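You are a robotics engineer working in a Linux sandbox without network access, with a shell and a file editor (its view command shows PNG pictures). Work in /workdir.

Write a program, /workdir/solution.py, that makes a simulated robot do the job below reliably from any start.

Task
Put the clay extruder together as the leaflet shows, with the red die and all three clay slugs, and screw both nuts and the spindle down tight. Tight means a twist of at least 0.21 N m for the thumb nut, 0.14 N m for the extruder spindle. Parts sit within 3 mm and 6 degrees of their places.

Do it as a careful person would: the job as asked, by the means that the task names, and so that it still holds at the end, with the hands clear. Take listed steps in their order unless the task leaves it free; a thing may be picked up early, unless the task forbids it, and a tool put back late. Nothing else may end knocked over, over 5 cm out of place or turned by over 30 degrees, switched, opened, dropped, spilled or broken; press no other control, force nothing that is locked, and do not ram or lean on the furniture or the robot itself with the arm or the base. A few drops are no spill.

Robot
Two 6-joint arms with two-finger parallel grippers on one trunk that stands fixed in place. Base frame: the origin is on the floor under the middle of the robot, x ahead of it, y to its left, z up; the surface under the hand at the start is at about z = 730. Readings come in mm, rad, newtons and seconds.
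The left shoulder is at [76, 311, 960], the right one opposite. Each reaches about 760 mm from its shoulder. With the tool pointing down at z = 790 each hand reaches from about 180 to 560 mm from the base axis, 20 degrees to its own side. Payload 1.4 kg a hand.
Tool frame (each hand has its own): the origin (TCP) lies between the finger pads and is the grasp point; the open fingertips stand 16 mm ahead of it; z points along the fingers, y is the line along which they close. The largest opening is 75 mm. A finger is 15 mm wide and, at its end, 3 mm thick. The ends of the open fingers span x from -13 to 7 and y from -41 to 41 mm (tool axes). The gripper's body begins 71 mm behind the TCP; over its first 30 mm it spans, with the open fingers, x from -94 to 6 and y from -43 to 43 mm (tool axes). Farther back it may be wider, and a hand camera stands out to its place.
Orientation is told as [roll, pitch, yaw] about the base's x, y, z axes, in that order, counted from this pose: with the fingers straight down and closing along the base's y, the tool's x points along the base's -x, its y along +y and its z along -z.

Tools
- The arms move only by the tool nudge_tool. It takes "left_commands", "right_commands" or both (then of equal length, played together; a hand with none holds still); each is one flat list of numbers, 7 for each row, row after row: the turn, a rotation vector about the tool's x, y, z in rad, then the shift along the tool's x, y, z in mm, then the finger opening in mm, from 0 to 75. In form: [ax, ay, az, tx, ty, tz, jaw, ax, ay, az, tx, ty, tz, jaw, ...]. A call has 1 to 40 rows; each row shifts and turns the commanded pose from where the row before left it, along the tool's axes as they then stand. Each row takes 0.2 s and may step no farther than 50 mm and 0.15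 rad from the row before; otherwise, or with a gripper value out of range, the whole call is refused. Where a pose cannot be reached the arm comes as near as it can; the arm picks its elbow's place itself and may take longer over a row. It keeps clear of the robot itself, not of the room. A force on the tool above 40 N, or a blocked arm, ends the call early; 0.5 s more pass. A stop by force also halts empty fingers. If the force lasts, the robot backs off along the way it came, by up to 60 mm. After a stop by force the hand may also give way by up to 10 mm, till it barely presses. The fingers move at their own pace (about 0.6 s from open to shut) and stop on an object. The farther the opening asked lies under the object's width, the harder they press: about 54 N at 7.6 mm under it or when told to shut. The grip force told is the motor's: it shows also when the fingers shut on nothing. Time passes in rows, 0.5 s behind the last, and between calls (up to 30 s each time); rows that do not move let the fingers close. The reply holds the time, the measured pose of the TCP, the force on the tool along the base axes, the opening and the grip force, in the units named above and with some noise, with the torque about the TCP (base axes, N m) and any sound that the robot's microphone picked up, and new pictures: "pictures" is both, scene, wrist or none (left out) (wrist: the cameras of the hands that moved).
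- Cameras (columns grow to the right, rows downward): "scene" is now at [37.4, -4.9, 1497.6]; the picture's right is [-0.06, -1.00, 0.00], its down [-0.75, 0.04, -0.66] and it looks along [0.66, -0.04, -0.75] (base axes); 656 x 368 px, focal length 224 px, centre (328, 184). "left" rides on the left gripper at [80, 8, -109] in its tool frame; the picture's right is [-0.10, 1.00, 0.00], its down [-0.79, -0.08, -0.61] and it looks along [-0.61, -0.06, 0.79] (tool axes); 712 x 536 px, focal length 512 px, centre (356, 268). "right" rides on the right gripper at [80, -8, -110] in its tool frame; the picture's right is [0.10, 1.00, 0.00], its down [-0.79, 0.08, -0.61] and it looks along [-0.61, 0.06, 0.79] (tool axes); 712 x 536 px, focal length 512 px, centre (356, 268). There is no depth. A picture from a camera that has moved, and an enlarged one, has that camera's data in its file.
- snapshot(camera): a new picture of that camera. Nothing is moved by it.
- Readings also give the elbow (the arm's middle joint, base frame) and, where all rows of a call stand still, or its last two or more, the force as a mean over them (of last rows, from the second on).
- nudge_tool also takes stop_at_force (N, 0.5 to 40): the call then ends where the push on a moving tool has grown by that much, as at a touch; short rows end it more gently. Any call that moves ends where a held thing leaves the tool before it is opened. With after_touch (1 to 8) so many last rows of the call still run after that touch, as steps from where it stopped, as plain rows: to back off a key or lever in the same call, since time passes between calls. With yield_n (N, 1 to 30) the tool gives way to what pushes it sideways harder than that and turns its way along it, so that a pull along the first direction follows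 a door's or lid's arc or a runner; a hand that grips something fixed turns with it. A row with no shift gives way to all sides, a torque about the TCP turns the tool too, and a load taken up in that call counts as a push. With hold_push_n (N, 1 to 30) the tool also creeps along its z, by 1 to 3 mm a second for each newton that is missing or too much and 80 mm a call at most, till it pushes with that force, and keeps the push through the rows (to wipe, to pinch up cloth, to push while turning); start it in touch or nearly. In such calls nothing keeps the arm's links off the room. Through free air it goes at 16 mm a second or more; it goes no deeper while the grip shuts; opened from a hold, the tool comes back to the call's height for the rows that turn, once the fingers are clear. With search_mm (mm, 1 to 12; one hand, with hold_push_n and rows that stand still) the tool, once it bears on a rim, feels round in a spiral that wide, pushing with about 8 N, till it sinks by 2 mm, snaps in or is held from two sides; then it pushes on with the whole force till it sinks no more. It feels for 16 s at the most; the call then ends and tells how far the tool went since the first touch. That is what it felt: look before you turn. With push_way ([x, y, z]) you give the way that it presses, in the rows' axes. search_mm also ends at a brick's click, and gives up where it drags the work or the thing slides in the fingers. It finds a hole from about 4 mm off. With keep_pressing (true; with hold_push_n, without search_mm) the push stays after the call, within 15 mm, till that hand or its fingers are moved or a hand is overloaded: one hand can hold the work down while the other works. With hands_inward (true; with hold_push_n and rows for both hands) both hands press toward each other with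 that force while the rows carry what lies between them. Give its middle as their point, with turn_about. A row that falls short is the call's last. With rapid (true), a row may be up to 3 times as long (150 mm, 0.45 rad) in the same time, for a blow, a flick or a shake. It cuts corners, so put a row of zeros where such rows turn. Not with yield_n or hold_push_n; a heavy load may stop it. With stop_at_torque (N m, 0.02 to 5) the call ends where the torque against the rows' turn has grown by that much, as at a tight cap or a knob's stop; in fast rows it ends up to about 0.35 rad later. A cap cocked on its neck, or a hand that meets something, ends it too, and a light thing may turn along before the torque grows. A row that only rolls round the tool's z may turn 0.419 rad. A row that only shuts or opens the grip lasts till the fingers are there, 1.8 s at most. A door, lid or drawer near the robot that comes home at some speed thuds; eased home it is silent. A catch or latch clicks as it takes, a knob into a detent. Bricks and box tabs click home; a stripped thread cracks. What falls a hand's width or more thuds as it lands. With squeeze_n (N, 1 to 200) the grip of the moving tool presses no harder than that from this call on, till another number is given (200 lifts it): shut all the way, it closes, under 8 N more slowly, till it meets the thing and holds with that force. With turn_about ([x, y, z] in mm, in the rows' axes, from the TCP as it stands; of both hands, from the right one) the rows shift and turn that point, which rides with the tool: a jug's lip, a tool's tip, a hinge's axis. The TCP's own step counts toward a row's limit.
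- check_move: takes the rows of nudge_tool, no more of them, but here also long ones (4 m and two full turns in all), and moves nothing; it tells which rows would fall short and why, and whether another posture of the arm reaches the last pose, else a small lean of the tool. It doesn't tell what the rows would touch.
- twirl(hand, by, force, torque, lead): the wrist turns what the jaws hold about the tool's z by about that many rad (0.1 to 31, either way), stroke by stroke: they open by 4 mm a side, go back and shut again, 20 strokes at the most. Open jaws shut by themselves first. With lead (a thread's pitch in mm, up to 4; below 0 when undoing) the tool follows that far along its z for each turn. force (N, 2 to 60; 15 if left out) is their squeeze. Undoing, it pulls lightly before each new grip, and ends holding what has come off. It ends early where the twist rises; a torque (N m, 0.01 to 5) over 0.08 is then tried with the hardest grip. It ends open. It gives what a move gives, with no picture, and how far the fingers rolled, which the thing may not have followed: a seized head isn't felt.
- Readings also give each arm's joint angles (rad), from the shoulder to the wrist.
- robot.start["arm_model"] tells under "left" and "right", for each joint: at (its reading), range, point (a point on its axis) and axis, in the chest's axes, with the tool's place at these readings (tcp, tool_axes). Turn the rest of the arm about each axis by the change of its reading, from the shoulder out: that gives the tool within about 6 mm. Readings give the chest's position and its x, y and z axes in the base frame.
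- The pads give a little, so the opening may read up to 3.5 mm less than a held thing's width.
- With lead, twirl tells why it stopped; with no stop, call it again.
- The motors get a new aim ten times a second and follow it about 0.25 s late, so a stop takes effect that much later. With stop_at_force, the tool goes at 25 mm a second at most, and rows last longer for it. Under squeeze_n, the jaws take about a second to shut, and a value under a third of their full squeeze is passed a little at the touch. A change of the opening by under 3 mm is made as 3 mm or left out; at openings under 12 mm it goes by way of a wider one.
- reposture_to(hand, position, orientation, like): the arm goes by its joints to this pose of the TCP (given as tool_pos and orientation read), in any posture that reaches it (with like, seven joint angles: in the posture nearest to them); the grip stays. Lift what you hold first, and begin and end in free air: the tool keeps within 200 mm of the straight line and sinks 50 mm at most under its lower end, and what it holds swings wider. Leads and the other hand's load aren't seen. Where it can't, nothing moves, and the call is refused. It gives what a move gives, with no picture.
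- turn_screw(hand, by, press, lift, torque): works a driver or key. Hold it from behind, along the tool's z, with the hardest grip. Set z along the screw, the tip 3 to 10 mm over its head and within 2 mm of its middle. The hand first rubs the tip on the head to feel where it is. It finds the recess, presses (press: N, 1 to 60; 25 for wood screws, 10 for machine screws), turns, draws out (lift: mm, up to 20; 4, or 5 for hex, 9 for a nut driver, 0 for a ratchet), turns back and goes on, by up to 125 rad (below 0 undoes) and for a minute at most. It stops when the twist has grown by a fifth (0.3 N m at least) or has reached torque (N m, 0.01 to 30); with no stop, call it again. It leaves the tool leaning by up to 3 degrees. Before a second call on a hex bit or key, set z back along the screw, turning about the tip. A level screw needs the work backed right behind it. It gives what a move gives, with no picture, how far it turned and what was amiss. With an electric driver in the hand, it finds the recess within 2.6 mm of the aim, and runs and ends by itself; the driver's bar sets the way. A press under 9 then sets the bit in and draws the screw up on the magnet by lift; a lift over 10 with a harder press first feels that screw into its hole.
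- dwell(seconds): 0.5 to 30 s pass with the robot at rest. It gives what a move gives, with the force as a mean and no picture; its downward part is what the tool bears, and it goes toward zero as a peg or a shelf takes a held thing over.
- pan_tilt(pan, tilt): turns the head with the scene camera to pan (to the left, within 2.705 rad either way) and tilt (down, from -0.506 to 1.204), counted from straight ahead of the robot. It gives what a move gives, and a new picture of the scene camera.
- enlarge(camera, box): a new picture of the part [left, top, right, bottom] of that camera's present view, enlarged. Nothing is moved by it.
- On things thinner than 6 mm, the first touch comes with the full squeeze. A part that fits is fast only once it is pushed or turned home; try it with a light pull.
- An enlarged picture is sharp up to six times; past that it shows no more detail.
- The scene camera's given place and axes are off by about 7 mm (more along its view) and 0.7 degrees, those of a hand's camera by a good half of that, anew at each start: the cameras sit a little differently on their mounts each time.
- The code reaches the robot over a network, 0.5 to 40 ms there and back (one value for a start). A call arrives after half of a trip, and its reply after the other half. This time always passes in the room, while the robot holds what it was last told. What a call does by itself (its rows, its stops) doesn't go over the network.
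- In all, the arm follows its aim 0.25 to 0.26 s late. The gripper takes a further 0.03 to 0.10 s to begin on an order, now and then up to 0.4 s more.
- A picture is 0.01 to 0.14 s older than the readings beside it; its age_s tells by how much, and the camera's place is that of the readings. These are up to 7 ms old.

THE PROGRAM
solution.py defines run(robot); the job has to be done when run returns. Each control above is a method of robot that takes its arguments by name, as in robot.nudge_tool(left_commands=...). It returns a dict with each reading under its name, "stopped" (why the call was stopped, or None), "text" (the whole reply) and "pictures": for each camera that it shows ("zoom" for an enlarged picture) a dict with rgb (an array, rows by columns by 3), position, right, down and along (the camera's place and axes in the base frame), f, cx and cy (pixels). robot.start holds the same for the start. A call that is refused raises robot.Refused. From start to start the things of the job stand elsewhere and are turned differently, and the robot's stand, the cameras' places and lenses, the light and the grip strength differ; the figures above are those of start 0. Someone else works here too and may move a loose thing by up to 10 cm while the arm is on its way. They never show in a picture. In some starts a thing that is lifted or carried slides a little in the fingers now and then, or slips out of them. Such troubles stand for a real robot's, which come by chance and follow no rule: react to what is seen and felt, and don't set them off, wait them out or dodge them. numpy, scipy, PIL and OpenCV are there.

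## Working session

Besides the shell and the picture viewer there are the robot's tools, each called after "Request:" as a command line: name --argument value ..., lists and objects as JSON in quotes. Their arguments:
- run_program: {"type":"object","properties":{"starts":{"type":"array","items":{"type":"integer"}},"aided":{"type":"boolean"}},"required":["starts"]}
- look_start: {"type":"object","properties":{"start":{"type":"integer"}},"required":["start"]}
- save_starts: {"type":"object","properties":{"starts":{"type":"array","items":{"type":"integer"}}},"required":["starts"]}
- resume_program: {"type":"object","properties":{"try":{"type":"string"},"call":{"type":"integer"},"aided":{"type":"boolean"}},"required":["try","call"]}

Start 0 reads:
clock: 0.0
left_tool_pos: [257.3, 467.1, 982.0]
left_orientation: [0.009, 0.0, 0.002]
left_wrist_force: [0.2, 0.0, 0.4]
left_wrist_torque: [0.01, 0.01, -0.02]
left_opening: 75.0
left_finger_force: 0.1
left_joint angles: [-0.602, 0.077, 0.0, 1.738, 1.321, 1.58, -0.599]
left_elbow: [93.1, 323.0, 1223.1]
right_tool_pos: [317.2, -104.7, 983.1]
right_orientation: [0.007, -0.002, 0.0]
right_wrist_force: [-0.8, -1.1, 0.1]
right_wrist_torque: [0.01, 0.02, 0.02]
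right_opening: 75.0
right_finger_force: 0.0
right_joint angles: [0.572, 0.332, 0.0, 1.422, 1.382, 1.566, 0.572]
right_elbow: [149.0, -242.0, 1210.0]
chest position: [-0.0, 0.0, 960.0]
chest axes: [[1.0, 0.0, 0.0], [0.0, 1.0, 0.0], [0.0, 0.0, 1.0]]
head pan, tilt: [-0.058, 0.852]
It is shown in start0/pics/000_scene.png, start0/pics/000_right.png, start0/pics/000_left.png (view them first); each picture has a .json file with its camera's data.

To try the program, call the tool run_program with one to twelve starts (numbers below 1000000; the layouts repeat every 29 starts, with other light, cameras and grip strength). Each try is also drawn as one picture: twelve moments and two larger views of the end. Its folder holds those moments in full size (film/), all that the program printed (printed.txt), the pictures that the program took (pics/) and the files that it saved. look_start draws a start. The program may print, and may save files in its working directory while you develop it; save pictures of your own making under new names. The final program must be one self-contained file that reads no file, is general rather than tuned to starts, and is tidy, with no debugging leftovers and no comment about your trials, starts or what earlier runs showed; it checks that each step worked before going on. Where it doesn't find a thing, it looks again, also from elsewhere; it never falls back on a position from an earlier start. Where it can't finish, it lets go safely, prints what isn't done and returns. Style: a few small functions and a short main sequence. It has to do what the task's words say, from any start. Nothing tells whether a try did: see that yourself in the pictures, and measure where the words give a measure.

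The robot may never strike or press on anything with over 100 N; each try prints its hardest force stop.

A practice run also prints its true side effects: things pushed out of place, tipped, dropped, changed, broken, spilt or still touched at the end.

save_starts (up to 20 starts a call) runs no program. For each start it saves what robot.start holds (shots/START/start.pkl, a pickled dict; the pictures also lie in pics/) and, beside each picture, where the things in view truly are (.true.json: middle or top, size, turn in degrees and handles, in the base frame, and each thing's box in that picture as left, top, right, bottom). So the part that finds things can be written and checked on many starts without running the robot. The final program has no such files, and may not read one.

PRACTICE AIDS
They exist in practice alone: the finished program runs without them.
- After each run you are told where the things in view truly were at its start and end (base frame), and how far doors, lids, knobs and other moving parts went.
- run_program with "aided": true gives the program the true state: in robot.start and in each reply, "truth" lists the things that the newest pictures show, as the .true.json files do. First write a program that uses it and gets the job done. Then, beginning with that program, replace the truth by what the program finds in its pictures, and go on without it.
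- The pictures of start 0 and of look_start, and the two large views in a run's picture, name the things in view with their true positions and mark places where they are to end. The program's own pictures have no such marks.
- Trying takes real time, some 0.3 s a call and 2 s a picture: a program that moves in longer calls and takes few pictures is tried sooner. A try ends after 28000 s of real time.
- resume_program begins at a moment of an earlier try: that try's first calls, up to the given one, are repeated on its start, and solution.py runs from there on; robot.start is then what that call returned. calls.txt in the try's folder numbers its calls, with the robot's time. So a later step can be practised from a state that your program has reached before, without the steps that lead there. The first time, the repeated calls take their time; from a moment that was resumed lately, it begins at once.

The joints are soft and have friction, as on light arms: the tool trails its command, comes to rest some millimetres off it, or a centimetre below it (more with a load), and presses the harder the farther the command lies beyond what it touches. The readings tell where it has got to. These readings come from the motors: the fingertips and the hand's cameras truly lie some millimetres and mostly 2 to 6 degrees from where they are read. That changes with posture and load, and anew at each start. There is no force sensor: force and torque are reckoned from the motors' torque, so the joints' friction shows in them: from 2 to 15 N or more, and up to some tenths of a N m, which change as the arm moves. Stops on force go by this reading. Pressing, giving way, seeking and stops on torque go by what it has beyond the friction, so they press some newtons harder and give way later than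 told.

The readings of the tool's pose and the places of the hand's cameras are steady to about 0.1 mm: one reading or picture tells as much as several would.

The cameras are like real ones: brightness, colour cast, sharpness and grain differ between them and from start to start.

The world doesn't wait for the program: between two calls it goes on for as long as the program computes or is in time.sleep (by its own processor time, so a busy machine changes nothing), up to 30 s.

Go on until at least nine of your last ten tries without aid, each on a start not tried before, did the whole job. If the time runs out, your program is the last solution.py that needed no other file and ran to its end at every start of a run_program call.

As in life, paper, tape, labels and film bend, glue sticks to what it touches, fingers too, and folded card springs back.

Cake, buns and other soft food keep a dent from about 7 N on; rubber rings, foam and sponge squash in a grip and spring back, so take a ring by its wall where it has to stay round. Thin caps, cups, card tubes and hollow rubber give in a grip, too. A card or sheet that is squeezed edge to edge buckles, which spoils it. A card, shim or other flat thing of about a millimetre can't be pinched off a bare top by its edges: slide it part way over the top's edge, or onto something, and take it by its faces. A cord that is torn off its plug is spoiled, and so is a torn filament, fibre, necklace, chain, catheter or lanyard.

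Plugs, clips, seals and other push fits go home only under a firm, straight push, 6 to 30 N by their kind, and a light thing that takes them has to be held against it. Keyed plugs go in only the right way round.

```bash
cd /workdir; ls -laR . | head -50; nproc; free -g; python3 -c "import cv2, scipy, numpy; print(cv2.__version__, scipy.__version__, numpy.__version__)"; pip list 2>/dev/null
```

```text
.:
total 16
drwxr-xr-x  4 agent agent 4096 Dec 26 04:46 .
drwxr-xr-x 22 root  root  4096 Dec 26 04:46 ..
drwxr-xr-x  2 agent agent 4096 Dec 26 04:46 pics
drwxr-xr-x  3 agent agent 4096 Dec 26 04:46 start0

./pics:
total 8
drwxr-xr-x 2 agent agent 4096 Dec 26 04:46 .
drwxr-xr-x 4 agent agent 4096 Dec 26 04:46 ..

./start0:
total 12
drwxr-xr-x 3 agent agent 4096 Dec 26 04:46 .
drwxr-xr-x 4 agent agent 4096 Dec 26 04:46 ..
drwxr-xr-x 2 agent agent 4096 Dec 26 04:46 pics

./start0/pics:
total 1252
drwxr-xr-x 2 agent agent   4096 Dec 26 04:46 .
drwxr-xr-x 3 agent agent   4096 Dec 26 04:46 ..
-rw-r--r-- 1 agent agent    197 Jan  1  1970 000_left.json
-rw-r--r-- 1 agent agent 393245 Jan  1  1970 000_left.png
-rw-r--r-- 1 agent agent    197 Jan  1  1970 000_right.json
-rw-r--r-- 1 agent agent 535596 Jan  1  1970 000_right.png
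-rw-r--r-- 1 agent agent    194 Jan  1  1970 000_scene.json
-rw-r--r-- 1 agent agent 326207 Jan  1  1970 000_scene.png
2
               total        used        free      shared  buff/cache   available
Mem:               3           0           3           0           0           3
Swap:              0           0           0
4.12.0 1.16.1 2.3.5
```

View /workdir/start0/pics/000_scene.png

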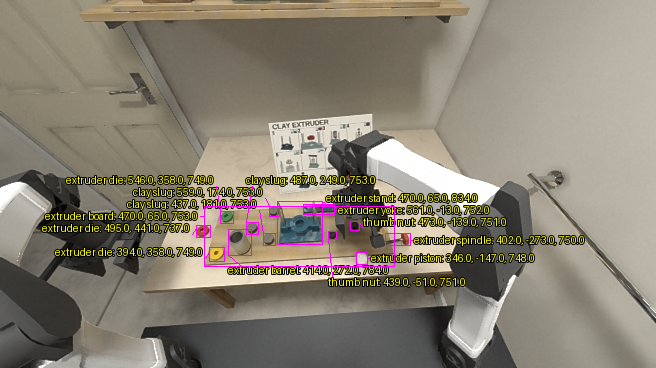

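View /workdir/start0/pics/000_right.png

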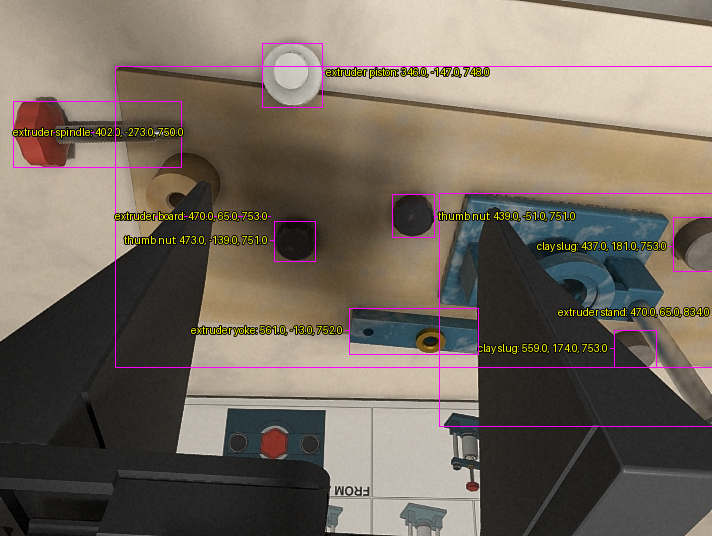

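View /workdir/start0/pics/000_left.png

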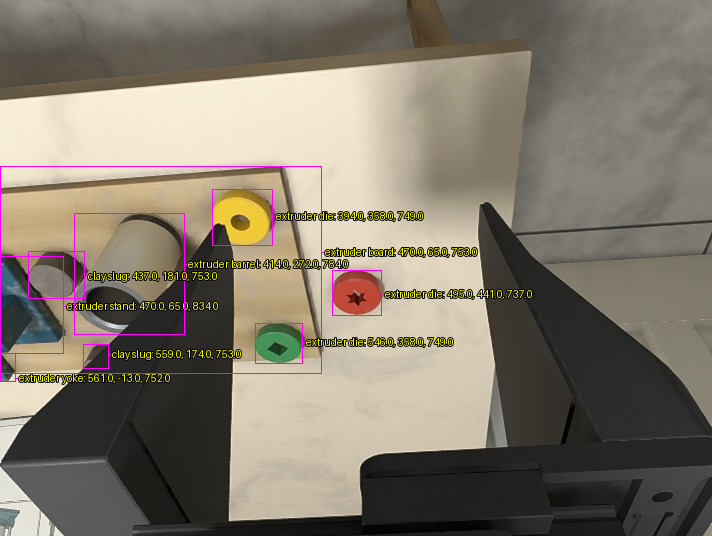

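Request:
save_starts --starts '[0,1,2,3,4,5,6,7,8,9,10,11,12,13,14]'

```text
shots/0: start.pkl, pics/000_scene.true.json, pics/000_right.true.json, pics/000_left.true.json
shots/1: start.pkl, pics/000_scene.true.json, pics/000_right.true.json, pics/000_left.true.json
shots/2: start.pkl, pics/000_scene.true.json, pics/000_right.true.json, pics/000_left.true.json
shots/3: start.pkl, pics/000_scene.true.json, pics/000_right.true.json, pics/000_left.true.json
shots/4: start.pkl, pics/000_scene.true.json, pics/000_right.true.json, pics/000_left.true.json
shots/5: start.pkl, pics/000_scene.true.json, pics/000_right.true.json, pics/000_left.true.json
shots/6: start.pkl, pics/000_scene.true.json, pics/000_right.true.json, pics/000_left.true.json
shots/7: start.pkl, pics/000_scene.true.json, pics/000_right.true.json, pics/000_left.true.json
shots/8: start.pkl, pics/000_scene.true.json, pics/000_right.true.json, pics/000_left.true.json
shots/9: start.pkl, pics/000_scene.true.json, pics/000_right.true.json, pics/000_left.true.json
shots/10: start.pkl, pics/000_scene.true.json, pics/000_right.true.json, pics/000_left.true.json
shots/11: start.pkl, pics/000_scene.true.json, pics/000_right.true.json, pics/000_left.true.json
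shots/12: start.pkl, pics/000_scene.true.json, pics/000_right.true.json, pics/000_left.true.json
shots/13: start.pkl, pics/000_scene.true.json, pics/000_right.true.json, pics/000_left.true.json
shots/14: start.pkl, pics/000_scene.true.json, pics/000_right.true.json, pics/000_left.true.json
```

```bash
cd /workdir; cat start0/pics/*.json; echo; ls -R shots | head -40
```

```text
{"position": [177.2, 473.0, 1091.3], "right": [0.0951, 0.9954, 0.0083], "down": [0.7872, -0.0803, 0.6115], "along": [0.6094, -0.0515, -0.7913], "f": 512.0, "cx": 356.0, "cy": 268.0, "age_s": 0.029}{"position": [237.8, -113.8, 1092.5], "right": [-0.0981, 0.9952, 0.0055], "down": [0.7864, 0.0742, 0.6133], "along": [0.6099, 0.0645, -0.7899], "f": 512.0, "cx": 356.0, "cy": 268.0, "age_s": 0.029}{"position": [37.4, -4.9, 1497.6], "right": [-0.0583, -0.9983, 0.0], "down": [-0.7508, 0.0438, -0.659], "along": [0.6579, -0.0384, -0.7521], "f": 224.5, "cx": 328.0, "cy": 184.0, "age_s": 0.038}
shots:
0
1
10
11
12
13
14
2
3
4
5
6
7
8
9

shots/0:
pics
start.pkl

shots/0/pics:
000_left.json
000_left.png
000_left.true.json
000_right.json
000_right.png
000_right.true.json
000_scene.json
000_scene.png
000_scene.true.json

shots/1:
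pics
start.pkl

shots/1/pics:
000_left.json
000_left.png
000_left.true.json
```

```bash
cd /workdir; cat shots/0/pics/000_scene.true.json; echo; python3 -c "
import pickle
s=pickle.load(open('shots/0/start.pkl','rb'))
for k,v in s.items():
    if k!='pictures': print(k,':',v)
    else:
        for c,p in v.items(): print(c,{a:(b if a!='rgb' else b.shape) for a,b in p.items()})
"
```

```text
{"time_s": 0.0, "things": [{"name": "extruder stand", "centre": [470.0, 65.0, 834.0], "size": [156.0, 104.0, 184.0], "yaw": -90.0, "tilt": 0, "foot_top_z": [742.0, 926.0], "box": [277, 201, 322, 244]}, {"name": "extruder die", "centre": [495.0, 441.0, 737.0], "size": [46.0, 46.0, 14.0], "yaw": -55.0, "tilt": 0, "foot_top_z": [730.0, 744.0], "box": [196, 225, 210, 237]}, {"name": "extruder barrel", "centre": [414.0, 272.0, 784.0], "size": [55.0, 55.0, 84.0], "yaw": -76.0, "tilt": 0, "foot_top_z": [742.0, 826.0], "box": [228, 229, 251, 255]}, {"name": "clay slug", "centre": [437.0, 181.0, 753.0], "size": [38.0, 38.0, 22.0], "yaw": 84.0, "tilt": 0, "foot_top_z": [742.0, 764.0], "box": [263, 233, 275, 245]}, {"name": "clay slug", "centre": [559.0, 174.0, 753.0], "size": [38.0, 38.0, 22.0], "yaw": -71.0, "tilt": 0, "foot_top_z": [742.0, 764.0], "box": [269, 206, 279, 216]}, {"name": "clay slug", "centre": [487.0, 249.0, 753.0], "size": [38.0, 38.0, 22.0], "yaw": -36.0, "tilt": 0, "foot_top_z": [742.0, 764.0], "box": [246, 222, 258, 234]}, {"name": "extruder piston", "centre": [346.0, -147.0, 748.0], "size": [39.0, 39.0, 23.0], "yaw": -51.0, "tilt": 26, "foot_top_z": [726.0, 770.0], "box": [356, 252, 367, 264]}, {"name": "extruder yoke", "centre": [561.0, -13.0, 752.0], "size": [144.0, 30.0, 20.0], "yaw": 90.0, "tilt": 0, "foot_top_z": [742.0, 762.0], "box": [303, 204, 334, 214]}, {"name":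 "thumb nut", "centre": [439.0, -51.0, 751.0], "size": [30.0, 30.0, 19.0], "yaw": -133.0, "tilt": 0, "foot_top_z": [742.0, 761.0], "box": [328, 231, 336, 239]}, {"name": "thumb nut", "centre": [473.0, -139.0, 751.0], "size": [30.0, 30.0, 19.0], "yaw": -46.0, "tilt": 0, "foot_top_z": [742.0, 761.0], "box": [350, 221, 359, 230]}, {"name": "extruder spindle", "centre": [402.0, -273.0, 750.0], "size": [46.0, 46.0, 101.0], "yaw": 97.0, "tilt": 86, "foot_top_z": [724.0, 777.0], "box": [385, 233, 410, 245]}, {"name": "extruder die", "centre": [394.0, 358.0, 749.0], "size": [46.0, 46.0, 14.0], "yaw": -90.0, "tilt": 0, "foot_top_z": [742.0, 756.0], "box": [209, 247, 224, 261]}, {"name": "extruder board", "centre": [470.0, 65.0, 753.0], "size": [660.0, 220.0, 46.0], "yaw": -90.0, "tilt": 0, "foot_top_z": [730.0, 776.0], "box": [204, 206, 394, 266]}, {"name": "extruder die", "centre": [546.0, 358.0, 749.0], "size": [46.0, 46.0, 14.0], "yaw": -90.0, "tilt": 0, "foot_top_z": [742.0, 756.0], "box": [220, 211, 233, 223]}]}
stopped : None
text : clock: 0.0
left_tool_pos: [257.3, 467.1, 982.0]
left_orientation: [0.009, 0.0, 0.002]
left_wrist_force: [0.2, 0.0, 0.4]
left_wrist_torque: [0.01, 0.01, -0.02]
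left_opening: 75.0
left_finger_force: 0.1
left_joint angles: [-0.602, 0.077, 0.0, 1.738, 1.321, 1.58, -0.599]
left_elbow: [93.1, 323.0, 1223.1]
right_tool_pos: [317.2, -104.7, 983.1]
right_orientation: [0.007, -0.002, 0.0]
right_wrist_force: [-0.8, -1.1, 0.1]
right_wrist_torque: [0.01, 0.02, 0.02]
right_opening: 75.0
right_finger_force: 0.0
right_joint angles: [0.572, 0.332, 0.0, 1.422, 1.382, 1.566, 0.572]
right_elbow: [149.0, -242.0, 1210.0]
chest position: [-0.0, 0.0, 960.0]
chest axes: [[1.0, 0.0, 0.0], [0.0, 1.0, 0.0], [0.0, 0.0, 1.0]]
head pan, tilt: [-0.058, 0.852]
clock : 0.0
left_tool_pos : [257.3, 467.1, 982.0]
left_orientation : [0.009, 0.0, 0.002]
left_wrist_force : [0.2, 0.0, 0.4]
left_wrist_torque : [0.01, 0.01, -0.02]
left_opening : 75.0
left_finger_force : 0.1
left_joint angles : [-0.602, 0.077, 0.0, 1.738, 1.321, 1.58, -0.599]
left_elbow : [93.1, 323.0, 1223.1]
right_tool_pos : [317.2, -104.7, 983.1]
right_orientation : [0.007, -0.002, 0.0]
right_wrist_force : [-0.8, -1.1, 0.1]
right_wrist_torque : [0.01, 0.02, 0.02]
right_opening : 75.0
right_finger_force : 0.0
right_joint angles : [0.572, 0.332, 0.0, 1.422, 1.382, 1.566, 0.572]
right_elbow : [149.0, -242.0, 1210.0]
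chest position : [-0.0, 0.0, 960.0]
chest axes : [[1.0, 0.0, 0.0], [0.0, 1.0, 0.0], [0.0, 0.0, 1.0]]
head pan, tilt : [-0.058, 0.852]
scene {'position': array([  37.4,   -4.9, 1497.6]), 'right': array([-0.0583, -0.9983,  0.    ]), 'down': array([-0.7508,  0.0438, -0.659 ]), 'along': array([ 0.6579, -0.0384, -0.7521]), 'f': 224.5, 'cx': 328.0, 'cy': 184.0, 'age_s': 0.038, 'rgb': (368, 656, 3)}
right {'position': array([ 237.8, -113.8, 1092.5]), 'right': array([-0.0981,  0.9952,  0.0055]), 'down': array([0.7864, 0.0742, 0.6133]), 'along': array([ 0.6099,  0.0645, -0.7899]), 'f': 512.0, 'cx': 356.0, 'cy': 268.0, 'age_s': 0.029, 'rgb': (536, 712, 3)}
left {'position': array([ 177.2,  473. , 1091.3]), 'right': array([0.0951, 0.9954, 0.0083]), 'down': array([ 0.7872, -0.0803,  0.6115]), 'along': array([ 0.6094, -0.0515, -0.7913]), 'f': 512.0, 'cx': 356.0, 'cy': 268.0, 'age_s': 0.029, 'rgb': (536, 712, 3)}
arm_model : {'left': {'at': [-0.60196, 0.07592, 0.0, 1.73887, 1.32139, 1.57882, -0.59935], 'range': [[-2.58309, 3.01942], [-1.53589, 2.05949], [0.0, 0.0], [0.03491, 3.05433], [-1.53589, 1.53589], [0.03491, 3.10669], [-2.05949, 2.05949]], 'point': [[60.0, 300.0, -40.9], [76.5, 311.3, 0.0], [76.5, 311.3, 0.0], [93.0, 322.7, 263.2], [300.9, 465.5, 262.3], [333.8, 488.1, 188.5], [301.2, 466.1, 153.0]], 'axis': [[0.0, 0.0, -1.0], [-0.5662, 0.8242, 0.0], [0.0, 0.0, 0.0], [-0.5662, 0.8242, 0.0], [-0.5662, 0.8242, 0.0], [0.8242, 0.5662, 0.0053], [0.0001, -0.0096, 1.0]], 'slides': [False, False, False, False, False, False, False], 'tcp': [257.2, 467.2, 22.0], 'tool_axes': [[-1.0, -0.0025, 0.0001], [-0.0025, 1.0, 0.0096], [-0.0001, 0.0096, -1.0]]}, 'right': {'at': [0.57317, 0.33249, 0.0, 1.42279, 1.38178, 1.56573, 0.57264], 'range': [[-2.58309, 3.01942], [-1.53589, 2.05949], [0.0, 0.0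], [0.03491, 3.05433], [-1.53589, 1.53589], [0.03491, 3.10669], [-2.05949, 2.05949]], 'point': [[60.0, -300.0, -40.9], [76.8, -289.1, 0.0], [76.8, -289.1, 0.0], [149.2, -242.4, 249.5], [360.8, -105.8, 263.6], [394.3, -84.3, 189.8], [361.1, -105.4, 154.3]], 'axis': [[0.0, 0.0, 1.0], [-0.5423, 0.8402, 0.0], [0.0, 0.0, 0.0], [-0.5423, 0.8402, 0.0], [-0.5423, 0.8402, 0.0], [-0.8402, -0.5423, -0.0045], [0.001, 0.0067, -1.0]], 'slides': [False, False, False, False, False, False, False], 'tcp': [317.2, -104.6, 23.2], 'tool_axes': [[-1.0, -0.0005, -0.001], [-0.0005, 1.0, 0.0067], [0.001, 0.0067, -1.0]]}}
```

Request:
save_starts --starts '[15,16,17,18,19,20,21,22,23,24,25,26,27,28]'

```text
shots/15: start.pkl, pics/000_scene.true.json, pics/000_right.true.json, pics/000_left.true.json
shots/16: start.pkl, pics/000_scene.true.json, pics/000_right.true.json, pics/000_left.true.json
shots/17: start.pkl, pics/000_scene.true.json, pics/000_right.true.json, pics/000_left.true.json
shots/18: start.pkl, pics/000_scene.true.json, pics/000_right.true.json, pics/000_left.true.json
shots/19: start.pkl, pics/000_scene.true.json, pics/000_right.true.json, pics/000_left.true.json
shots/20: start.pkl, pics/000_scene.true.json, pics/000_right.true.json, pics/000_left.true.json
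shots/21: start.pkl, pics/000_scene.true.json, pics/000_right.true.json, pics/000_left.true.json
shots/22: start.pkl, pics/000_scene.true.json, pics/000_right.true.json, pics/000_left.true.json
shots/23: start.pkl, pics/000_scene.true.json, pics/000_right.true.json, pics/000_left.true.json
shots/24: start.pkl, pics/000_scene.true.json, pics/000_right.true.json, pics/000_left.true.json
shots/25: start.pkl, pics/000_scene.true.json, pics/000_right.true.json, pics/000_left.true.json
shots/26: start.pkl, pics/000_scene.true.json, pics/000_right.true.json, pics/000_left.true.json
shots/27: start.pkl, pics/000_scene.true.json, pics/000_right.true.json, pics/000_left.true.json
shots/28: start.pkl, pics/000_scene.true.json, pics/000_right.true.json, pics/000_left.true.json
```

```bash
cd /workdir; mkdir -p tools; cat > tools/ls_truth.py <<'E'
import json,pickle
for s in range(29):
    t=json.load(open(f'shots/{s}/pics/000_scene.true.json'))['things']
    st=pickle.load(open(f'shots/{s}/start.pkl','rb'))
    print('START',s,'L',st['left_tool_pos'],'R',st['right_tool_pos'],st['head pan, tilt'], st['chest position'], st['pictures']['scene']['f'],st['pictures']['left']['f'])
    for x in t:
        print('   ',x['name'].replace('extruder ',''),[int(v) for v in x['centre']],int(x['yaw']),x['tilt'],end=';')
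    print()
E
python3 tools/ls_truth.py
cat > solution.py <<'E'
def run(robot):
    r = robot.nudge_tool(right_commands=[0,0,0,20,-40,0,75]*7, pictures='scene')
    print(r['text'])
    r = robot.pan_tilt(pan=0.0, tilt=0.85)
    print(r['text'])
    r = robot.enlarge(camera='scene', box=[270,105,400,185])
    print(r['text'])
    r = robot.enlarge(camera='scene', box=[210,190,320,270])
    r = robot.enlarge(camera='scene', box=[280,190,390,270])
    r = robot.enlarge(camera='scene', box=[340,190,450,270])
    r = robot.enlarge(camera='scene', box=[200,170,460,290])
    print({k:(v if k!='rgb' else v.shape) for k,v in r['pictures']['zoom'].items()})
    print(r.keys())
E
```

```text
START 0 L [257.3, 467.1, 982.0] R [317.2, -104.7, 983.1] [-0.058, 0.852] [-0.0, 0.0, 960.0] 224.5 512.0
    stand [470, 65, 834] -90 0;    die [495, 441, 737] -55 0;    barrel [414, 272, 784] -76 0;    clay slug [437, 181, 753] 84 0;    clay slug [559, 174, 753] -71 0;    clay slug [487, 249, 753] -36 0;    piston [346, -147, 748] -51 26;    yoke [561, -13, 752] 90 0;    thumb nut [439, -51, 751] -133 0;    thumb nut [473, -139, 751] -46 0;    spindle [402, -273, 750] 97 86;    die [394, 358, 749] -90 0;    board [470, 65, 753] -90 0;    die [546, 358, 749] -90 0;
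START 1 L [250.2, 475.7, 984.0] R [260.9, -82.9, 1012.8] [0.117, 0.956] [0.1, 0.2, 960.0] 262.9 512.0
    stand [566, 74, 834] -35 0;    die [543, 448, 737] -25 0;    barrel [445, 279, 784] -142 0;    clay slug [455, 197, 753] -90 0;    clay slug [535, 195, 753] -90 0;    clay slug [528, 269, 753] -108 0;    piston [397, -98, 748] 32 27;    yoke [523, -107, 752] 152 0;    thumb nut [399, 2, 744] 96 49;    thumb nut [421, 116, 751] 148 0;    spindle [481, -284, 750] 153 86;    die [444, 358, 749] -90 0;    board [520, 65, 753] -90 0;    die [596, 358, 749] -90 0;
START 2 L [276.6, 438.7, 982.7] R [296.7, -153.3, 983.0] [0.021, 0.97] [-0.2, 0.1, 960.0] 300.1 512.0
    stand [520, -35, 834] -90 0;    die [477, 348, 737] -23 0;    barrel [565, 181, 784] 109 0;    clay slug [430, 48, 753] -28 0;    clay slug [451, 149, 753] -111 0;    clay slug [643, 152, 748] -139 27;    piston [400, -227, 749] 80 32;    yoke [618, -233, 752] 9 0;    thumb nut [429, -70, 751] 113 0;    thumb nut [641, -25, 744] 118 49;    spindle [561, -381, 751] -73 70;    die [444, 258, 749] -90 0;    board [520, -35, 753] -90 0;    die [596, 258, 749] -90 0;
START 3 L [273.3, 283.5, 1009.9] R [273.2, -2.6, 983.3] [0.22, 1.019] [-0.0, -0.0, 959.9] 272.1 512.0
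    stand [470, 115, 834] -90 0;    die [398, 325, 749] 63 0;    barrel [443, 493, 772] 131 0;    clay slug [380, 242, 753] 59 0;    clay slug [461, 239, 753] 167 0;    clay slug [543, 302, 753] 16 0;    piston [347, -38, 748] -59 26;    yoke [571, -43, 752] -131 0;    thumb nut [381, 175, 751] -1 0;    thumb nut [368, 95, 751] -179 0;    spindle [471, -161, 757] -20 78;    die [394, 408, 749] -90 0;    board [470, 115, 753] -90 0;    die [546, 408, 749] -90 0;
START 4 L [256.7, 468.9, 983.4] R [315.2, -111.4, 984.5] [0.145, 1.007] [-0.0, 0.1, 959.9] 248.1 512.0
    stand [442, 25, 834] 83 0;    die [393, 225, 749] 106 0;    barrel [430, 376, 772] 95 0;    clay slug [395, 149, 753] -177 0;    clay slug [593, 206, 748] -130 27;    clay slug [480, 195, 753] 45 0;    piston [566, 10, 753] -177 0;    yoke [589, -101, 750] -106 17;    thumb nut [559, -226, 751] -156 0;    thumb nut [348, -73, 742] -77 21;    spindle [518, -326, 750] -43 86;    die [394, 308, 749] -90 0;    board [470, 15, 753] -90 0;    die [546, 308, 749] -90 0;
START 5 L [258.9, 461.3, 1025.1] R [302.1, -142.3, 1016.8] [0.084, 1.018] [0.0, -0.0, 960.1] 246.8 512.0
    stand [470, 15, 834] -90 0;    die [469, 364, 743] -66 18;    barrel [463, 225, 784] 63 0;    clay slug [627, 108, 741] 35 0;    clay slug [534, 186, 753] -91 0;    clay slug [595, 179, 747] 131 24;    piston [365, -70, 753] -58 0;    yoke [572, -142, 752] -29 0;    thumb nut [434, -127, 751] 165 0;    thumb nut [591, -45, 744] -97 50;    spindle [478, -259, 757] -73 78;    die [394, 308, 749] -90 0;    board [470, 15, 753] -90 0;    die [546, 308, 749] -90 0;
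START 6 L [250.9, 473.9, 983.3] R [314.6, -112.4, 984.1] [0.127, 0.846] [0.3, -0.1, 959.9] 242.9 512.0
    stand [510, 89, 834] 5 0;    die [466, 445, 737] 107 0;    barrel [468, 291, 784] 115 0;    clay slug [633, 157, 741] 19 0;    clay slug [516, 189, 753] -153 0;    clay slug [558, 288, 753] -89 0;    piston [362, -169, 753] -117 0;    yoke [576, -153, 752] 85 0;    thumb nut [373, -16, 751] 30 0;    thumb nut [430, -55, 751] -91 0;    spindle [373, -254, 750] 70 86;    die [394, 358, 749] -90 0;    board [470, 65, 753] -90 0;    die [546, 358, 749] -90 0;
START 7 L [292.8, 162.2, 983.1] R [270.5, -43.9, 983.1] [-0.061, 1.155] [-0.0, 0.0, 960.2] 230.6 512.0
    stand [420, 115, 834] -90 0;    die [420, 408, 749] -90 0;    barrel [385, 326, 784] -90 0;    clay slug [500, 344, 753] 153 0;    clay slug [526, 210, 753] -12 0;    clay slug [422, 242, 753] -27 0;    piston [539, 111, 750] -3 36;    yoke [526, -85, 752] -41 0;    thumb nut [422, -20, 751] 90 0;    thumb nut [299, -77, 744] -69 47;    spindle [440, -263, 745] -66 78;    board [420, 115, 753] -90 0;    die [344, 408, 749] -90 0;    die [496, 408, 749] -90 0;
START 8 L [228.5, 493.5, 1008.3] R [269.7, -45.7, 983.1] [-0.152, 1.089] [-0.0, -0.0, 960.0] 267.3 512.0
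    stand [420, 69, 834] -91 0;    die [429, 405, 746] -132 28;    barrel [337, 282, 784] 166 0;    clay slug [564, 270, 741] 145 0;    clay slug [460, 217, 753] -110 0;    clay slug [488, 291, 753] 90 0;    piston [297, 38, 749] 148 28;    yoke [519, -148, 752] 157 0;    thumb nut [524, 99, 751] -74 0;    thumb nut [522, -6, 751] 82 0;    spindle [356, -288, 750] -126 86;    board [420, 69, 753] -91 0;    die [351, 363, 749] -91 0;    die [503, 360, 749] -91 0;
START 9 L [250.0, 475.1, 982.1] R [269.6, -447.0, 980.9] [0.0, 0.944] [-0.0, 0.2, 960.0] 286.3 512.0
    stand [517, 11, 834] -94 0;    die [485, 378, 737] 27 0;    barrel [495, 224, 784] -94 0;    clay slug [486, 148, 753] -25 0;    clay slug [568, 182, 753] -160 0;    clay slug [637, 180, 753] 42 0;    piston [635, -40, 749] -63 30;    yoke [631, -190, 745] 87 25;    thumb nut [438, 94, 751] -93 0;    thumb nut [412, -101, 751] -16 0;    spindle [509, -275, 757] -55 78;    die [459, 309, 749] -94 0;
START 10 L [256.2, 465.4, 981.3] R [311.0, -122.5, 983.7] [0.171, 1.04] [0.1, 0.1, 960.0] 258.8 512.0
    stand [470, 15, 834] -90 0;    die [430, 374, 737] 86 0;    barrel [450, 224, 784] -84 0;    clay slug [568, 138, 753] -56 0;    clay slug [456, 144, 753] -107 0;    clay slug [540, 208, 753] 59 0;    piston [374, 25, 753] -96 0;    yoke [573, -191, 752] 138 0;    thumb nut [402, -114, 751] -70 0;    thumb nut [348, -142, 742] -151 20;    spindle [428, -229, 757] 24 78;    die [394, 308, 749] -90 0;    board [470, 15, 753] -90 0;    die [546, 308, 749] -90 0;
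START 11 L [240.9, 483.4, 982.2] R [276.4, -436.5, 981.0] [-0.164, 1.112] [-0.0, 0.0, 959.9] 302.5 512.0
    stand [468, 87, 834] -173 0;    die [465, 408, 744] 153 21;    barrel [453, 285, 784] 23 0;    clay slug [401, 185, 753] -160 0;    clay slug [579, 211, 753] -83 0;    clay slug [485, 194, 753] -170 0;    piston [410, -109, 753] 12 0;    yoke [538, -125, 752] -93 0;    thumb nut [348, 78, 742] 79 21;    thumb nut [591, -150, 744] 37 48;    spindle [401, -318, 745] 24 78;    die [394, 358, 749] -90 0;    die [546, 358, 749] -90 0;
START 12 L [299.5, 147.5, 983.3] R [315.5, -111.8, 983.0] [-0.099, 0.977] [-0.1, 0.1, 959.9] 242.8 512.0
    stand [520, -35, 834] -90 0;    die [526, 339, 737] -83 0;    barrel [434, 184, 784] -20 0;    clay slug [592, 100, 753] 122 0;    clay slug [675, 155, 741] -51 0;    clay slug [570, 170, 753] -90 0;    piston [419, 92, 753] 119 0;    yoke [531, -174, 752] 8 0;    thumb nut [418, -13, 751] -1 0;    thumb nut [615, -99, 751] -59 0;    spindle [587, -385, 751] -45 70;    die [444, 258, 749] -90 0;    board [520, -35, 753] -90 0;    die [596, 258, 749] -90 0;
START 13 L [266.3, 452.0, 1016.5] R [305.0, -135.4, 984.0] [0.016, 0.981] [-0.1, -0.0, 960.1] 225.8 512.0
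    stand [565, -21, 834] -12 0;    die [564, 379, 737] 174 0;    barrel [485, 226, 784] -90 0;    clay slug [467, 133, 753] 70 0;    clay slug [669, 99, 741] 48 0;    clay slug [624, 177, 753] 134 0;    piston [396, -130, 748] 22 26;    yoke [618, -217, 752] 76 0;    thumb nut [420, 51, 751] -100 0;    thumb nut [517, -194, 751] -13 0;    spindle [472, -374, 745] -173 78;    die [444, 308, 749] -90 0;    board [520, 15, 753] -90 0;    die [596, 308, 749] -90 0;
START 14 L [319.4, 98.6, 983.3] R [326.9, -222.0, 983.3] [-0.138, 1.045] [-0.0, -0.0, 959.9] 293.3 512.0
    stand [420, -85, 834] -90 0;    die [432, 291, 737] -74 0;    barrel [385, 126, 784] -90 0;    clay slug [542, 26, 748] 113 27;    clay slug [473, 53, 753] -116 0;    clay slug [335, 9, 753] -3 0;    piston [521, -68, 753] 17 0;    yoke [536, -307, 751] -35 10;    thumb nut [541, -150, 744] 74 50;    thumb nut [294, -83, 745] -90 90;    spindle [295, -342, 751] 169 70;    die [344, 208, 749] -90 0;    board [420, -85, 753] -90 0;    die [496, 208, 749] -90 0;    leaflet [740, -178, 863] -91 0;
START 15 L [319.0, 233.6, 1017.9] R [272.9, -13.4, 983.5] [0.079, 1.068] [0.0, 0.3, 960.0] 230.2 512.0
    stand [420, 115, 834] -90 0;    die [420, 408, 749] -90 0;    barrel [410, 486, 772] -81 0;    clay slug [359, 309, 753] 9 0;    clay slug [551, 297, 741] -98 0;    clay slug [467, 273, 753] 174 0;    piston [313, -41, 753] 126 0;    yoke [505, -116, 752] 171 0;    thumb nut [516, 160, 751] -12 0;    thumb nut [297, 101, 742] -179 20;    spindle [340, -288, 745] 172 78;    board [420, 115, 753] -90 0;    die [344, 408, 749] -90 0;    die [496, 408, 749] -90 0;
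START 16 L [288.5, 418.5, 1003.3] R [290.9, -163.8, 983.3] [-0.182, 0.993] [-0.0, -0.1, 960.0] 287.6 512.0
    stand [470, -85, 834] -90 0;    die [426, 274, 737] 18 0;    barrel [507, 299, 772] 69 0;    clay slug [427, 85, 753] 8 0;    clay slug [485, 45, 753] -90 0;    clay slug [617, 87, 741] -125 0;    piston [350, -131, 749] 101 33;    yoke [596, -234, 750] -152 8;    thumb nut [392, -279, 751] 106 0;    thumb nut [465, -230, 751] 113 0;    spindle [473, -374, 757] 108 78;    board [470, -85, 753] -90 0;    die [394, 208, 749] -90 0;    die [546, 208, 749] -90 0;
START 17 L [245.4, 474.2, 1018.0] R [310.4, -125.6, 984.1] [-0.122, 0.979] [-0.2, 0.1, 960.1] 292.9 512.0
    stand [520, 56, 834] -21 0;    die [482, 435, 737] -124 0;    barrel [419, 274, 784] -65 0;    clay slug [406, 195, 753] -90 0;    clay slug [497, 191, 753] 164 0;    clay slug [563, 185, 753] -15 0;    piston [410, -177, 753] -37 0;    yoke [571, -71, 752] -166 0;    thumb nut [368, 136, 751] 97 0;    thumb nut [460, -102, 751] -52 0;    spindle [436, -332, 745] -40 78;    die [395, 356, 749] -90 0;    board [471, 63, 753] -90 0;    die [547, 356, 749] -90 0;
START 18 L [250.9, 471.6, 982.7] R [308.0, -129.1, 984.2] [0.176, 1.07] [0.0, -0.0, 959.7] 233.1 512.0
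    stand [465, -10, 834] 90 0;    die [379, 228, 749] 159 0;    barrel [434, 387, 772] 16 0;    clay slug [604, 131, 741] 82 0;    clay slug [516, 130, 753] -85 0;    clay slug [590, 209, 749] -61 37;    piston [571, 61, 753] 77 0;    yoke [416, -172, 752] -59 0;    thumb nut [352, -35, 742] 98 21;    thumb nut [552, -36, 751] 44 0;    spindle [374, -321, 749] 125 84;    die [394, 299, 749] -89 0;    board [473, 7, 753] -89 0;    die [546, 300, 749] -89 0;
START 19 L [273.1, 448.4, 981.2] R [336.7, -205.9, 983.4] [-0.147, 1.101] [0.1, 0.1, 960.0] 276.0 512.0
    stand [420, -35, 834] -90 0;    die [420, 258, 749] -90 0;    barrel [445, 340, 772] -64 0;    clay slug [479, 185, 753] 150 0;    clay slug [580, 113, 741] 5 0;    clay slug [539, 52, 749] 36 35;    piston [301, -32, 750] -157 34;    yoke [524, -281, 752] -31 0;    thumb nut [542, -146, 742] 95 21;    thumb nut [325, -261, 751] -150 0;    spindle [353, -404, 750] 119 86;    board [420, -35, 753] -90 0;    die [344, 258, 749] -90 0;    die [496, 258, 749] -90 0;
START 20 L [282.4, 428.2, 983.0] R [333.3, -211.7, 984.3] [-0.234, 0.88] [0.1, -0.0, 960.0] 226.0 512.0
    stand [438, -15, 834] -7 0;    die [448, 342, 737] -13 0;    barrel [385, 176, 784] -90 0;    clay slug [355, 97, 753] -90 0;    clay slug [554, 125, 741] -68 0;    clay slug [466, 100, 753] -94 0;    piston [297, -233, 748] 121 26;    yoke [450, -182, 752] -127 0;    thumb nut [347, -152, 751] -79 0;    thumb nut [542, -182, 742] 68 21;    spindle [432, -365, 751] -127 70;    die [344, 258, 749] -90 0;    board [420, -35, 753] -90 0;    die [496, 258, 749] -90 0;    leaflet [703, -150, 863] -97 0;
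START 21 L [255.4, 469.4, 982.6] R [317.4, -104.0, 983.4] [0.204, 1.044] [0.0, -0.0, 960.0] 265.5 512.0
    stand [470, 65, 834] -90 0;    die [488, 427, 737] 129 0;    barrel [435, 276, 784] -90 0;    clay slug [590, 204, 749] -13 33;    clay slug [522, 212, 753] 3 0;    clay slug [424, 183, 753] 3 0;    piston [436, -131, 753] -155 0;    yoke [568, -152, 752] -164 0;    thumb nut [433, -61, 751] 76 0;    thumb nut [568, 140, 751] -21 0;    spindle [441, -291, 750] 42 86;    die [394, 358, 749] -90 0;    board [470, 65, 753] -90 0;    die [546, 358, 749] -90 0;
START 22 L [286.4, 424.4, 980.8] R [318.2, -233.2, 1022.3] [-0.171, 1.009] [-0.2, -0.1, 960.1] 239.0 512.0
    stand [470, -35, 834] -90 0;    die [514, 345, 737] 115 0;    barrel [412, 181, 784] -1 0;    clay slug [561, 67, 753] -175 0;    clay slug [474, 78, 753] -179 0;    clay slug [556, 180, 753] -168 0;    piston [471, -280, 753] 167 0;    yoke [544, -261, 752] -108 0;    thumb nut [364, -80, 751] -88 0;    thumb nut [552, -101, 751] 1 0;    spindle [343, -333, 745] 148 78;    die [394, 258, 749] -90 0;    board [470, -35, 753] -90 0;    die [546, 258, 749] -90 0;
START 23 L [268.9, 447.8, 1022.5] R [248.3, -470.8, 1013.5] [0.051, 1.011] [0.2, 0.1, 960.0] 274.9 512.0
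    stand [494, 23, 834] 96 0;    die [456, 344, 749] 0 0;    barrel [502, 233, 784] -66 0;    clay slug [490, 154, 753] -101 0;    clay slug [608, 156, 741] 18 0;    clay slug [395, 165, 753] 91 0;    piston [442, -163, 753] -133 0;    yoke [374, -3, 752] 80 0;    thumb nut [512, -214, 751] 108 0;    thumb nut [508, -131, 751] 70 0;    spindle [360, -302, 751] -112 70;    die [394, 308, 749] -90 0;    die [546, 308, 749] -90 0;
START 24 L [263.5, 458.5, 982.8] R [298.6, -149.2, 984.3] [0.038, 0.946] [0.1, -0.1, 959.8] 279.4 512.0
    stand [586, 20, 834] 125 0;    die [506, 399, 737] -107 0;    barrel [496, 241, 784] 175 0;    clay slug [425, 187, 753] 65 0;    clay slug [535, 145, 753] -90 0;    clay slug [583, 201, 753] -103 0;    piston [400, -134, 749] -165 34;    yoke [591, -222, 752] 58 0;    thumb nut [458, -46, 751] -174 0;    thumb nut [398, -222, 742] 58 21;    spindle [429, -331, 750] 11 86;    die [444, 308, 749] -90 0;    board [520, 15, 753] -90 0;    die [596, 308, 749] -90 0;
START 25 L [300.1, 144.2, 984.6] R [309.3, -126.1, 984.3] [0.033, 0.974] [0.1, -0.1, 959.8] 274.9 512.0
    stand [538, 2, 834] -26 0;    die [468, 356, 745] -51 23;    barrel [373, 222, 784] 13 0;    clay slug [607, 178, 741] 138 0;    clay slug [504, 158, 753] 30 0;    clay slug [520, 220, 753] -90 0;    piston [405, -51, 753] 82 0;    yoke [579, -207, 752] -28 0;    thumb nut [371, -184, 751] 79 0;    thumb nut [348, -67, 742] -93 21;    spindle [571, -377, 745] 139 78;    die [394, 308, 749] -90 0;    board [470, 15, 753] -90 0;
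START 26 L [256.7, 467.4, 980.7] R [265.5, -457.0, 983.0] [-0.08, 0.977] [0.0, 0.1, 960.1] 247.1 512.0
    stand [470, 65, 834] -90 0;    die [470, 358, 749] -90 0;    barrel [435, 276, 784] -90 0;    clay slug [616, 232, 741] -83 0;    clay slug [588, 160, 749] -139 38;    clay slug [489, 191, 753] -115 0;    piston [348, -44, 749] 56 28;    yoke [590, -83, 750] 59 12;    thumb nut [497, -177, 751] -32 0;    thumb nut [349, 16, 744] 29 49;    spindle [526, -250, 757] 8 78;    die [394, 358, 749] -90 0;    die [546, 358, 749] -90 0;
START 27 L [284.0, 427.3, 983.7] R [323.7, -226.3, 984.2] [0.0, 0.962] [-0.0, -0.1, 960.0] 283.8 512.0
    stand [538, -100, 833] 178 1;    die [504, 348, 737] 97 0;    barrel [469, 278, 784] -2 0;    clay slug [402, 84, 753] 145 0;    clay slug [485, 95, 753] -90 0;    clay slug [579, 100, 753] 146 0;    piston [384, -211, 753] -31 0;    yoke [561, -267, 752] -113 0;    thumb nut [482, -193, 751] -23 0;    thumb nut [385, -122, 751] -170 0;    spindle [417, -291, 757] 20 78;    die [394, 258, 749] -90 0;    board [470, -35, 753] -90 0;    die [546, 258, 749] -90 0;
START 28 L [261.2, 457.8, 1027.0] R [307.9, -129.3, 983.3] [-0.007, 1.012] [-0.1, -0.1, 959.9] 223.0 512.0
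    stand [470, -35, 834] -90 0;    die [470, 258, 749] -90 0;    barrel [487, 341, 772] 170 0;    clay slug [379, 126, 753] -106 0;    clay slug [573, 93, 753] -80 0;    clay slug [547, 156, 753] 139 0;    piston [348, 29, 749] 122 28;    yoke [543, -271, 752] 130 0;    thumb nut [367, -55, 751] 45 0;    thumb nut [371, -277, 751] 136 0;    spindle [467, -466, 745] 65 78;    board [470, -35, 753] -90 0;    die [394, 258, 749] -90 0;    die [546, 258, 749] -90 0;
```

Request:
run_program --starts '[0]' --aided true

```text
start 0: the program ran to its end; ended at 3 s after 7 calls; force stops 0; side effects: none; picture: runs/003_start0/film.png
truly, at the start (base frame, mm): extruder stand middle [470.0, 65.0, 834.0], turned -90.0 degrees; extruder die middle [495.0, 441.0, 737.0], turned -55.0 degrees; extruder barrel middle [414.0, 272.0, 784.0], turned -76.0 degrees; clay slug middle [437.0, 181.0, 753.0], turned 84.0 degrees; clay slug middle [559.0, 174.0, 753.0], turned -71.0 degrees; clay slug middle [487.0, 249.0, 753.0], turned -36.0 degrees; extruder piston middle [346.0, -147.0, 748.0], turned -51.0 degrees; extruder yoke middle [561.0, -13.0, 752.0], turned 90.0 degrees; thumb nut middle [439.0, -51.0, 751.0], turned -133.0 degrees; thumb nut middle [473.0, -139.0, 751.0], turned -46.0 degrees; extruder spindle middle [402.0, -273.0, 750.0], turned 97.0 degrees; extruder die middle [394.0, 358.0, 749.0], turned -90.0 degrees; extruder board middle [470.0, 65.0, 753.0], turned -90.0 degrees; extruder die middle [546.0, 358.0, 749.0], turned -90.0 degrees
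truly, at the end (base frame, mm): extruder stand middle [470.0, 65.0, 834.0], turned -90.0 degrees; extruder die middle [495.0, 441.0, 737.0], turned -55.0 degrees; extruder barrel middle [414.0, 272.0, 784.0], turned -76.0 degrees; clay slug middle [437.0, 181.0, 753.0], turned 84.0 degrees; clay slug middle [559.0, 174.0, 753.0], turned -71.0 degrees; clay slug middle [487.0, 249.0, 753.0], turned -36.0 degrees; extruder piston middle [346.0, -147.0, 748.0], turned -51.0 degrees; extruder yoke middle [561.0, -13.0, 752.0], turned 90.0 degrees; thumb nut middle [439.0, -51.0, 751.0], turned -133.0 degrees; thumb nut middle [473.0, -139.0, 751.0], turned -46.0 degrees; extruder spindle middle [402.0, -273.0, 750.0], turned 97.0 degrees; extruder die middle [394.0, 358.0, 749.0], turned -90.0 degrees; extruder die middle [546.0, 358.0, 749.0], turned -90.0 degrees
clock: 1.9
left_tool_pos: [257.3, 467.2, 981.9]
left_orientation: [0.011, 0.0, 0.004]
left_wrist_force: [0.1, 0.8, -0.4]
left_wrist_torque: [-0.03, 0.02, 0.0]
left_opening: 75.0
left_finger_force: 0.1
left_joint angles: [-0.602, 0.077, 0.0, 1.738, 1.321, 1.58, -0.599]
left_elbow: [93.1, 323.0, 1223.1]
right_tool_pos: [178.5, -385.0, 980.2]
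right_orientation: [-0.002, -0.004, 0.001]
right_wrist_force: [1.3, -0.7, -0.5]
right_wrist_torque: [-0.02, -0.02, -0.02]
right_opening: 75.0
right_finger_force: 0.0
right_joint angles: [-0.482, -0.346, 0.0, 2.108, 1.375, 1.571, -0.483]
right_elbow: [-0.8, -268.0, 1208.1]
right joints allow a turn about the tool's z of: [2.967, -1.571]
chest position: [-0.0, 0.0, 960.0]
chest axes: [[1.0, 0.0, 0.0], [0.0, 1.0, 0.0], [0.0, 0.0, 1.0]]
head pan, tilt: [-0.058, 0.852]
clock: 3.0
left_tool_pos: [257.3, 467.2, 981.9]
left_orientation: [0.011, 0.0, 0.004]
left_wrist_force: [0.6, -0.3, -0.8]
left_wrist_torque: [0.04, 0.02, 0.0]
left_opening: 75.0
left_finger_force: 0.1
left_joint angles: [-0.602, 0.077, 0.0, 1.738, 1.321, 1.58, -0.599]
left_elbow: [93.1, 323.0, 1223.1]
right_tool_pos: [178.4, -385.1, 980.2]
right_orientation: [-0.002, -0.004, 0.0]
right_wrist_force: [0.8, -1.2, 0.0]
right_wrist_torque: [-0.04, -0.04, -0.03]
right_opening: 75.0
right_finger_force: 0.1
right_joint angles: [-0.483, -0.346, 0.0, 2.108, 1.375, 1.571, -0.483]
right_elbow: [-0.8, -268.0, 1208.1]
chest position: [-0.0, 0.0, 960.0]
chest axes: [[1.0, 0.0, 0.0], [0.0, 1.0, 0.0], [0.0, 0.0, 1.0]]
head pan, tilt: [-0.002, 0.852]
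4.60 times; it has an f, cx and cy of its own
{'position': array([ 3.7500e+01, -1.0000e-01,  1.4976e+03]), 'right': array([-0.0015, -1.    ,  0.    ]), 'down': array([-0.7521,  0.0011, -0.659 ]), 'along': array([ 0.659 , -0.001 , -0.7521]), 'f': 566.3, 'cx': 323.0, 'cy': 67.9, 'age_s': 0.023, 'rgb': (368, 656, 3)}
dict_keys(['stopped', 'text', '2.52 times; it has an f, cx and cy of its own', 'truth', 'pictures'])
```

```bash
cd /workdir; ls -R runs/003_start0; cat runs/003_start0/calls.txt
```

```text
runs/003_start0:
calls.txt
film
film.png
pics
printed.txt
solution.py

runs/003_start0/film:
00_0s.png
01_0s.png
02_2s.png
03_2s.png
04_2s.png
05_2s.png
06_3s.png
07_3s.png
08_3s.png
09_3s.png
10_3s.png
11_3s.png

runs/003_start0/pics:
000_left.json
000_left.png
000_right.json
000_right.png
000_scene.json
000_scene.png
001_scene.json
001_scene.png
002_scene.json
002_scene.png
003_zoom.json
003_zoom.png
004_zoom.json
004_zoom.png
005_zoom.json
005_zoom.png
006_zoom.json
006_zoom.png
007_zoom.json
007_zoom.png
1 1.9 s nudge_tool
2 3.0 s pan_tilt
3 3.0 s enlarge
4 3.0 s enlarge
5 3.0 s enlarge
6 3.0 s enlarge
7 3.0 s enlarge
```

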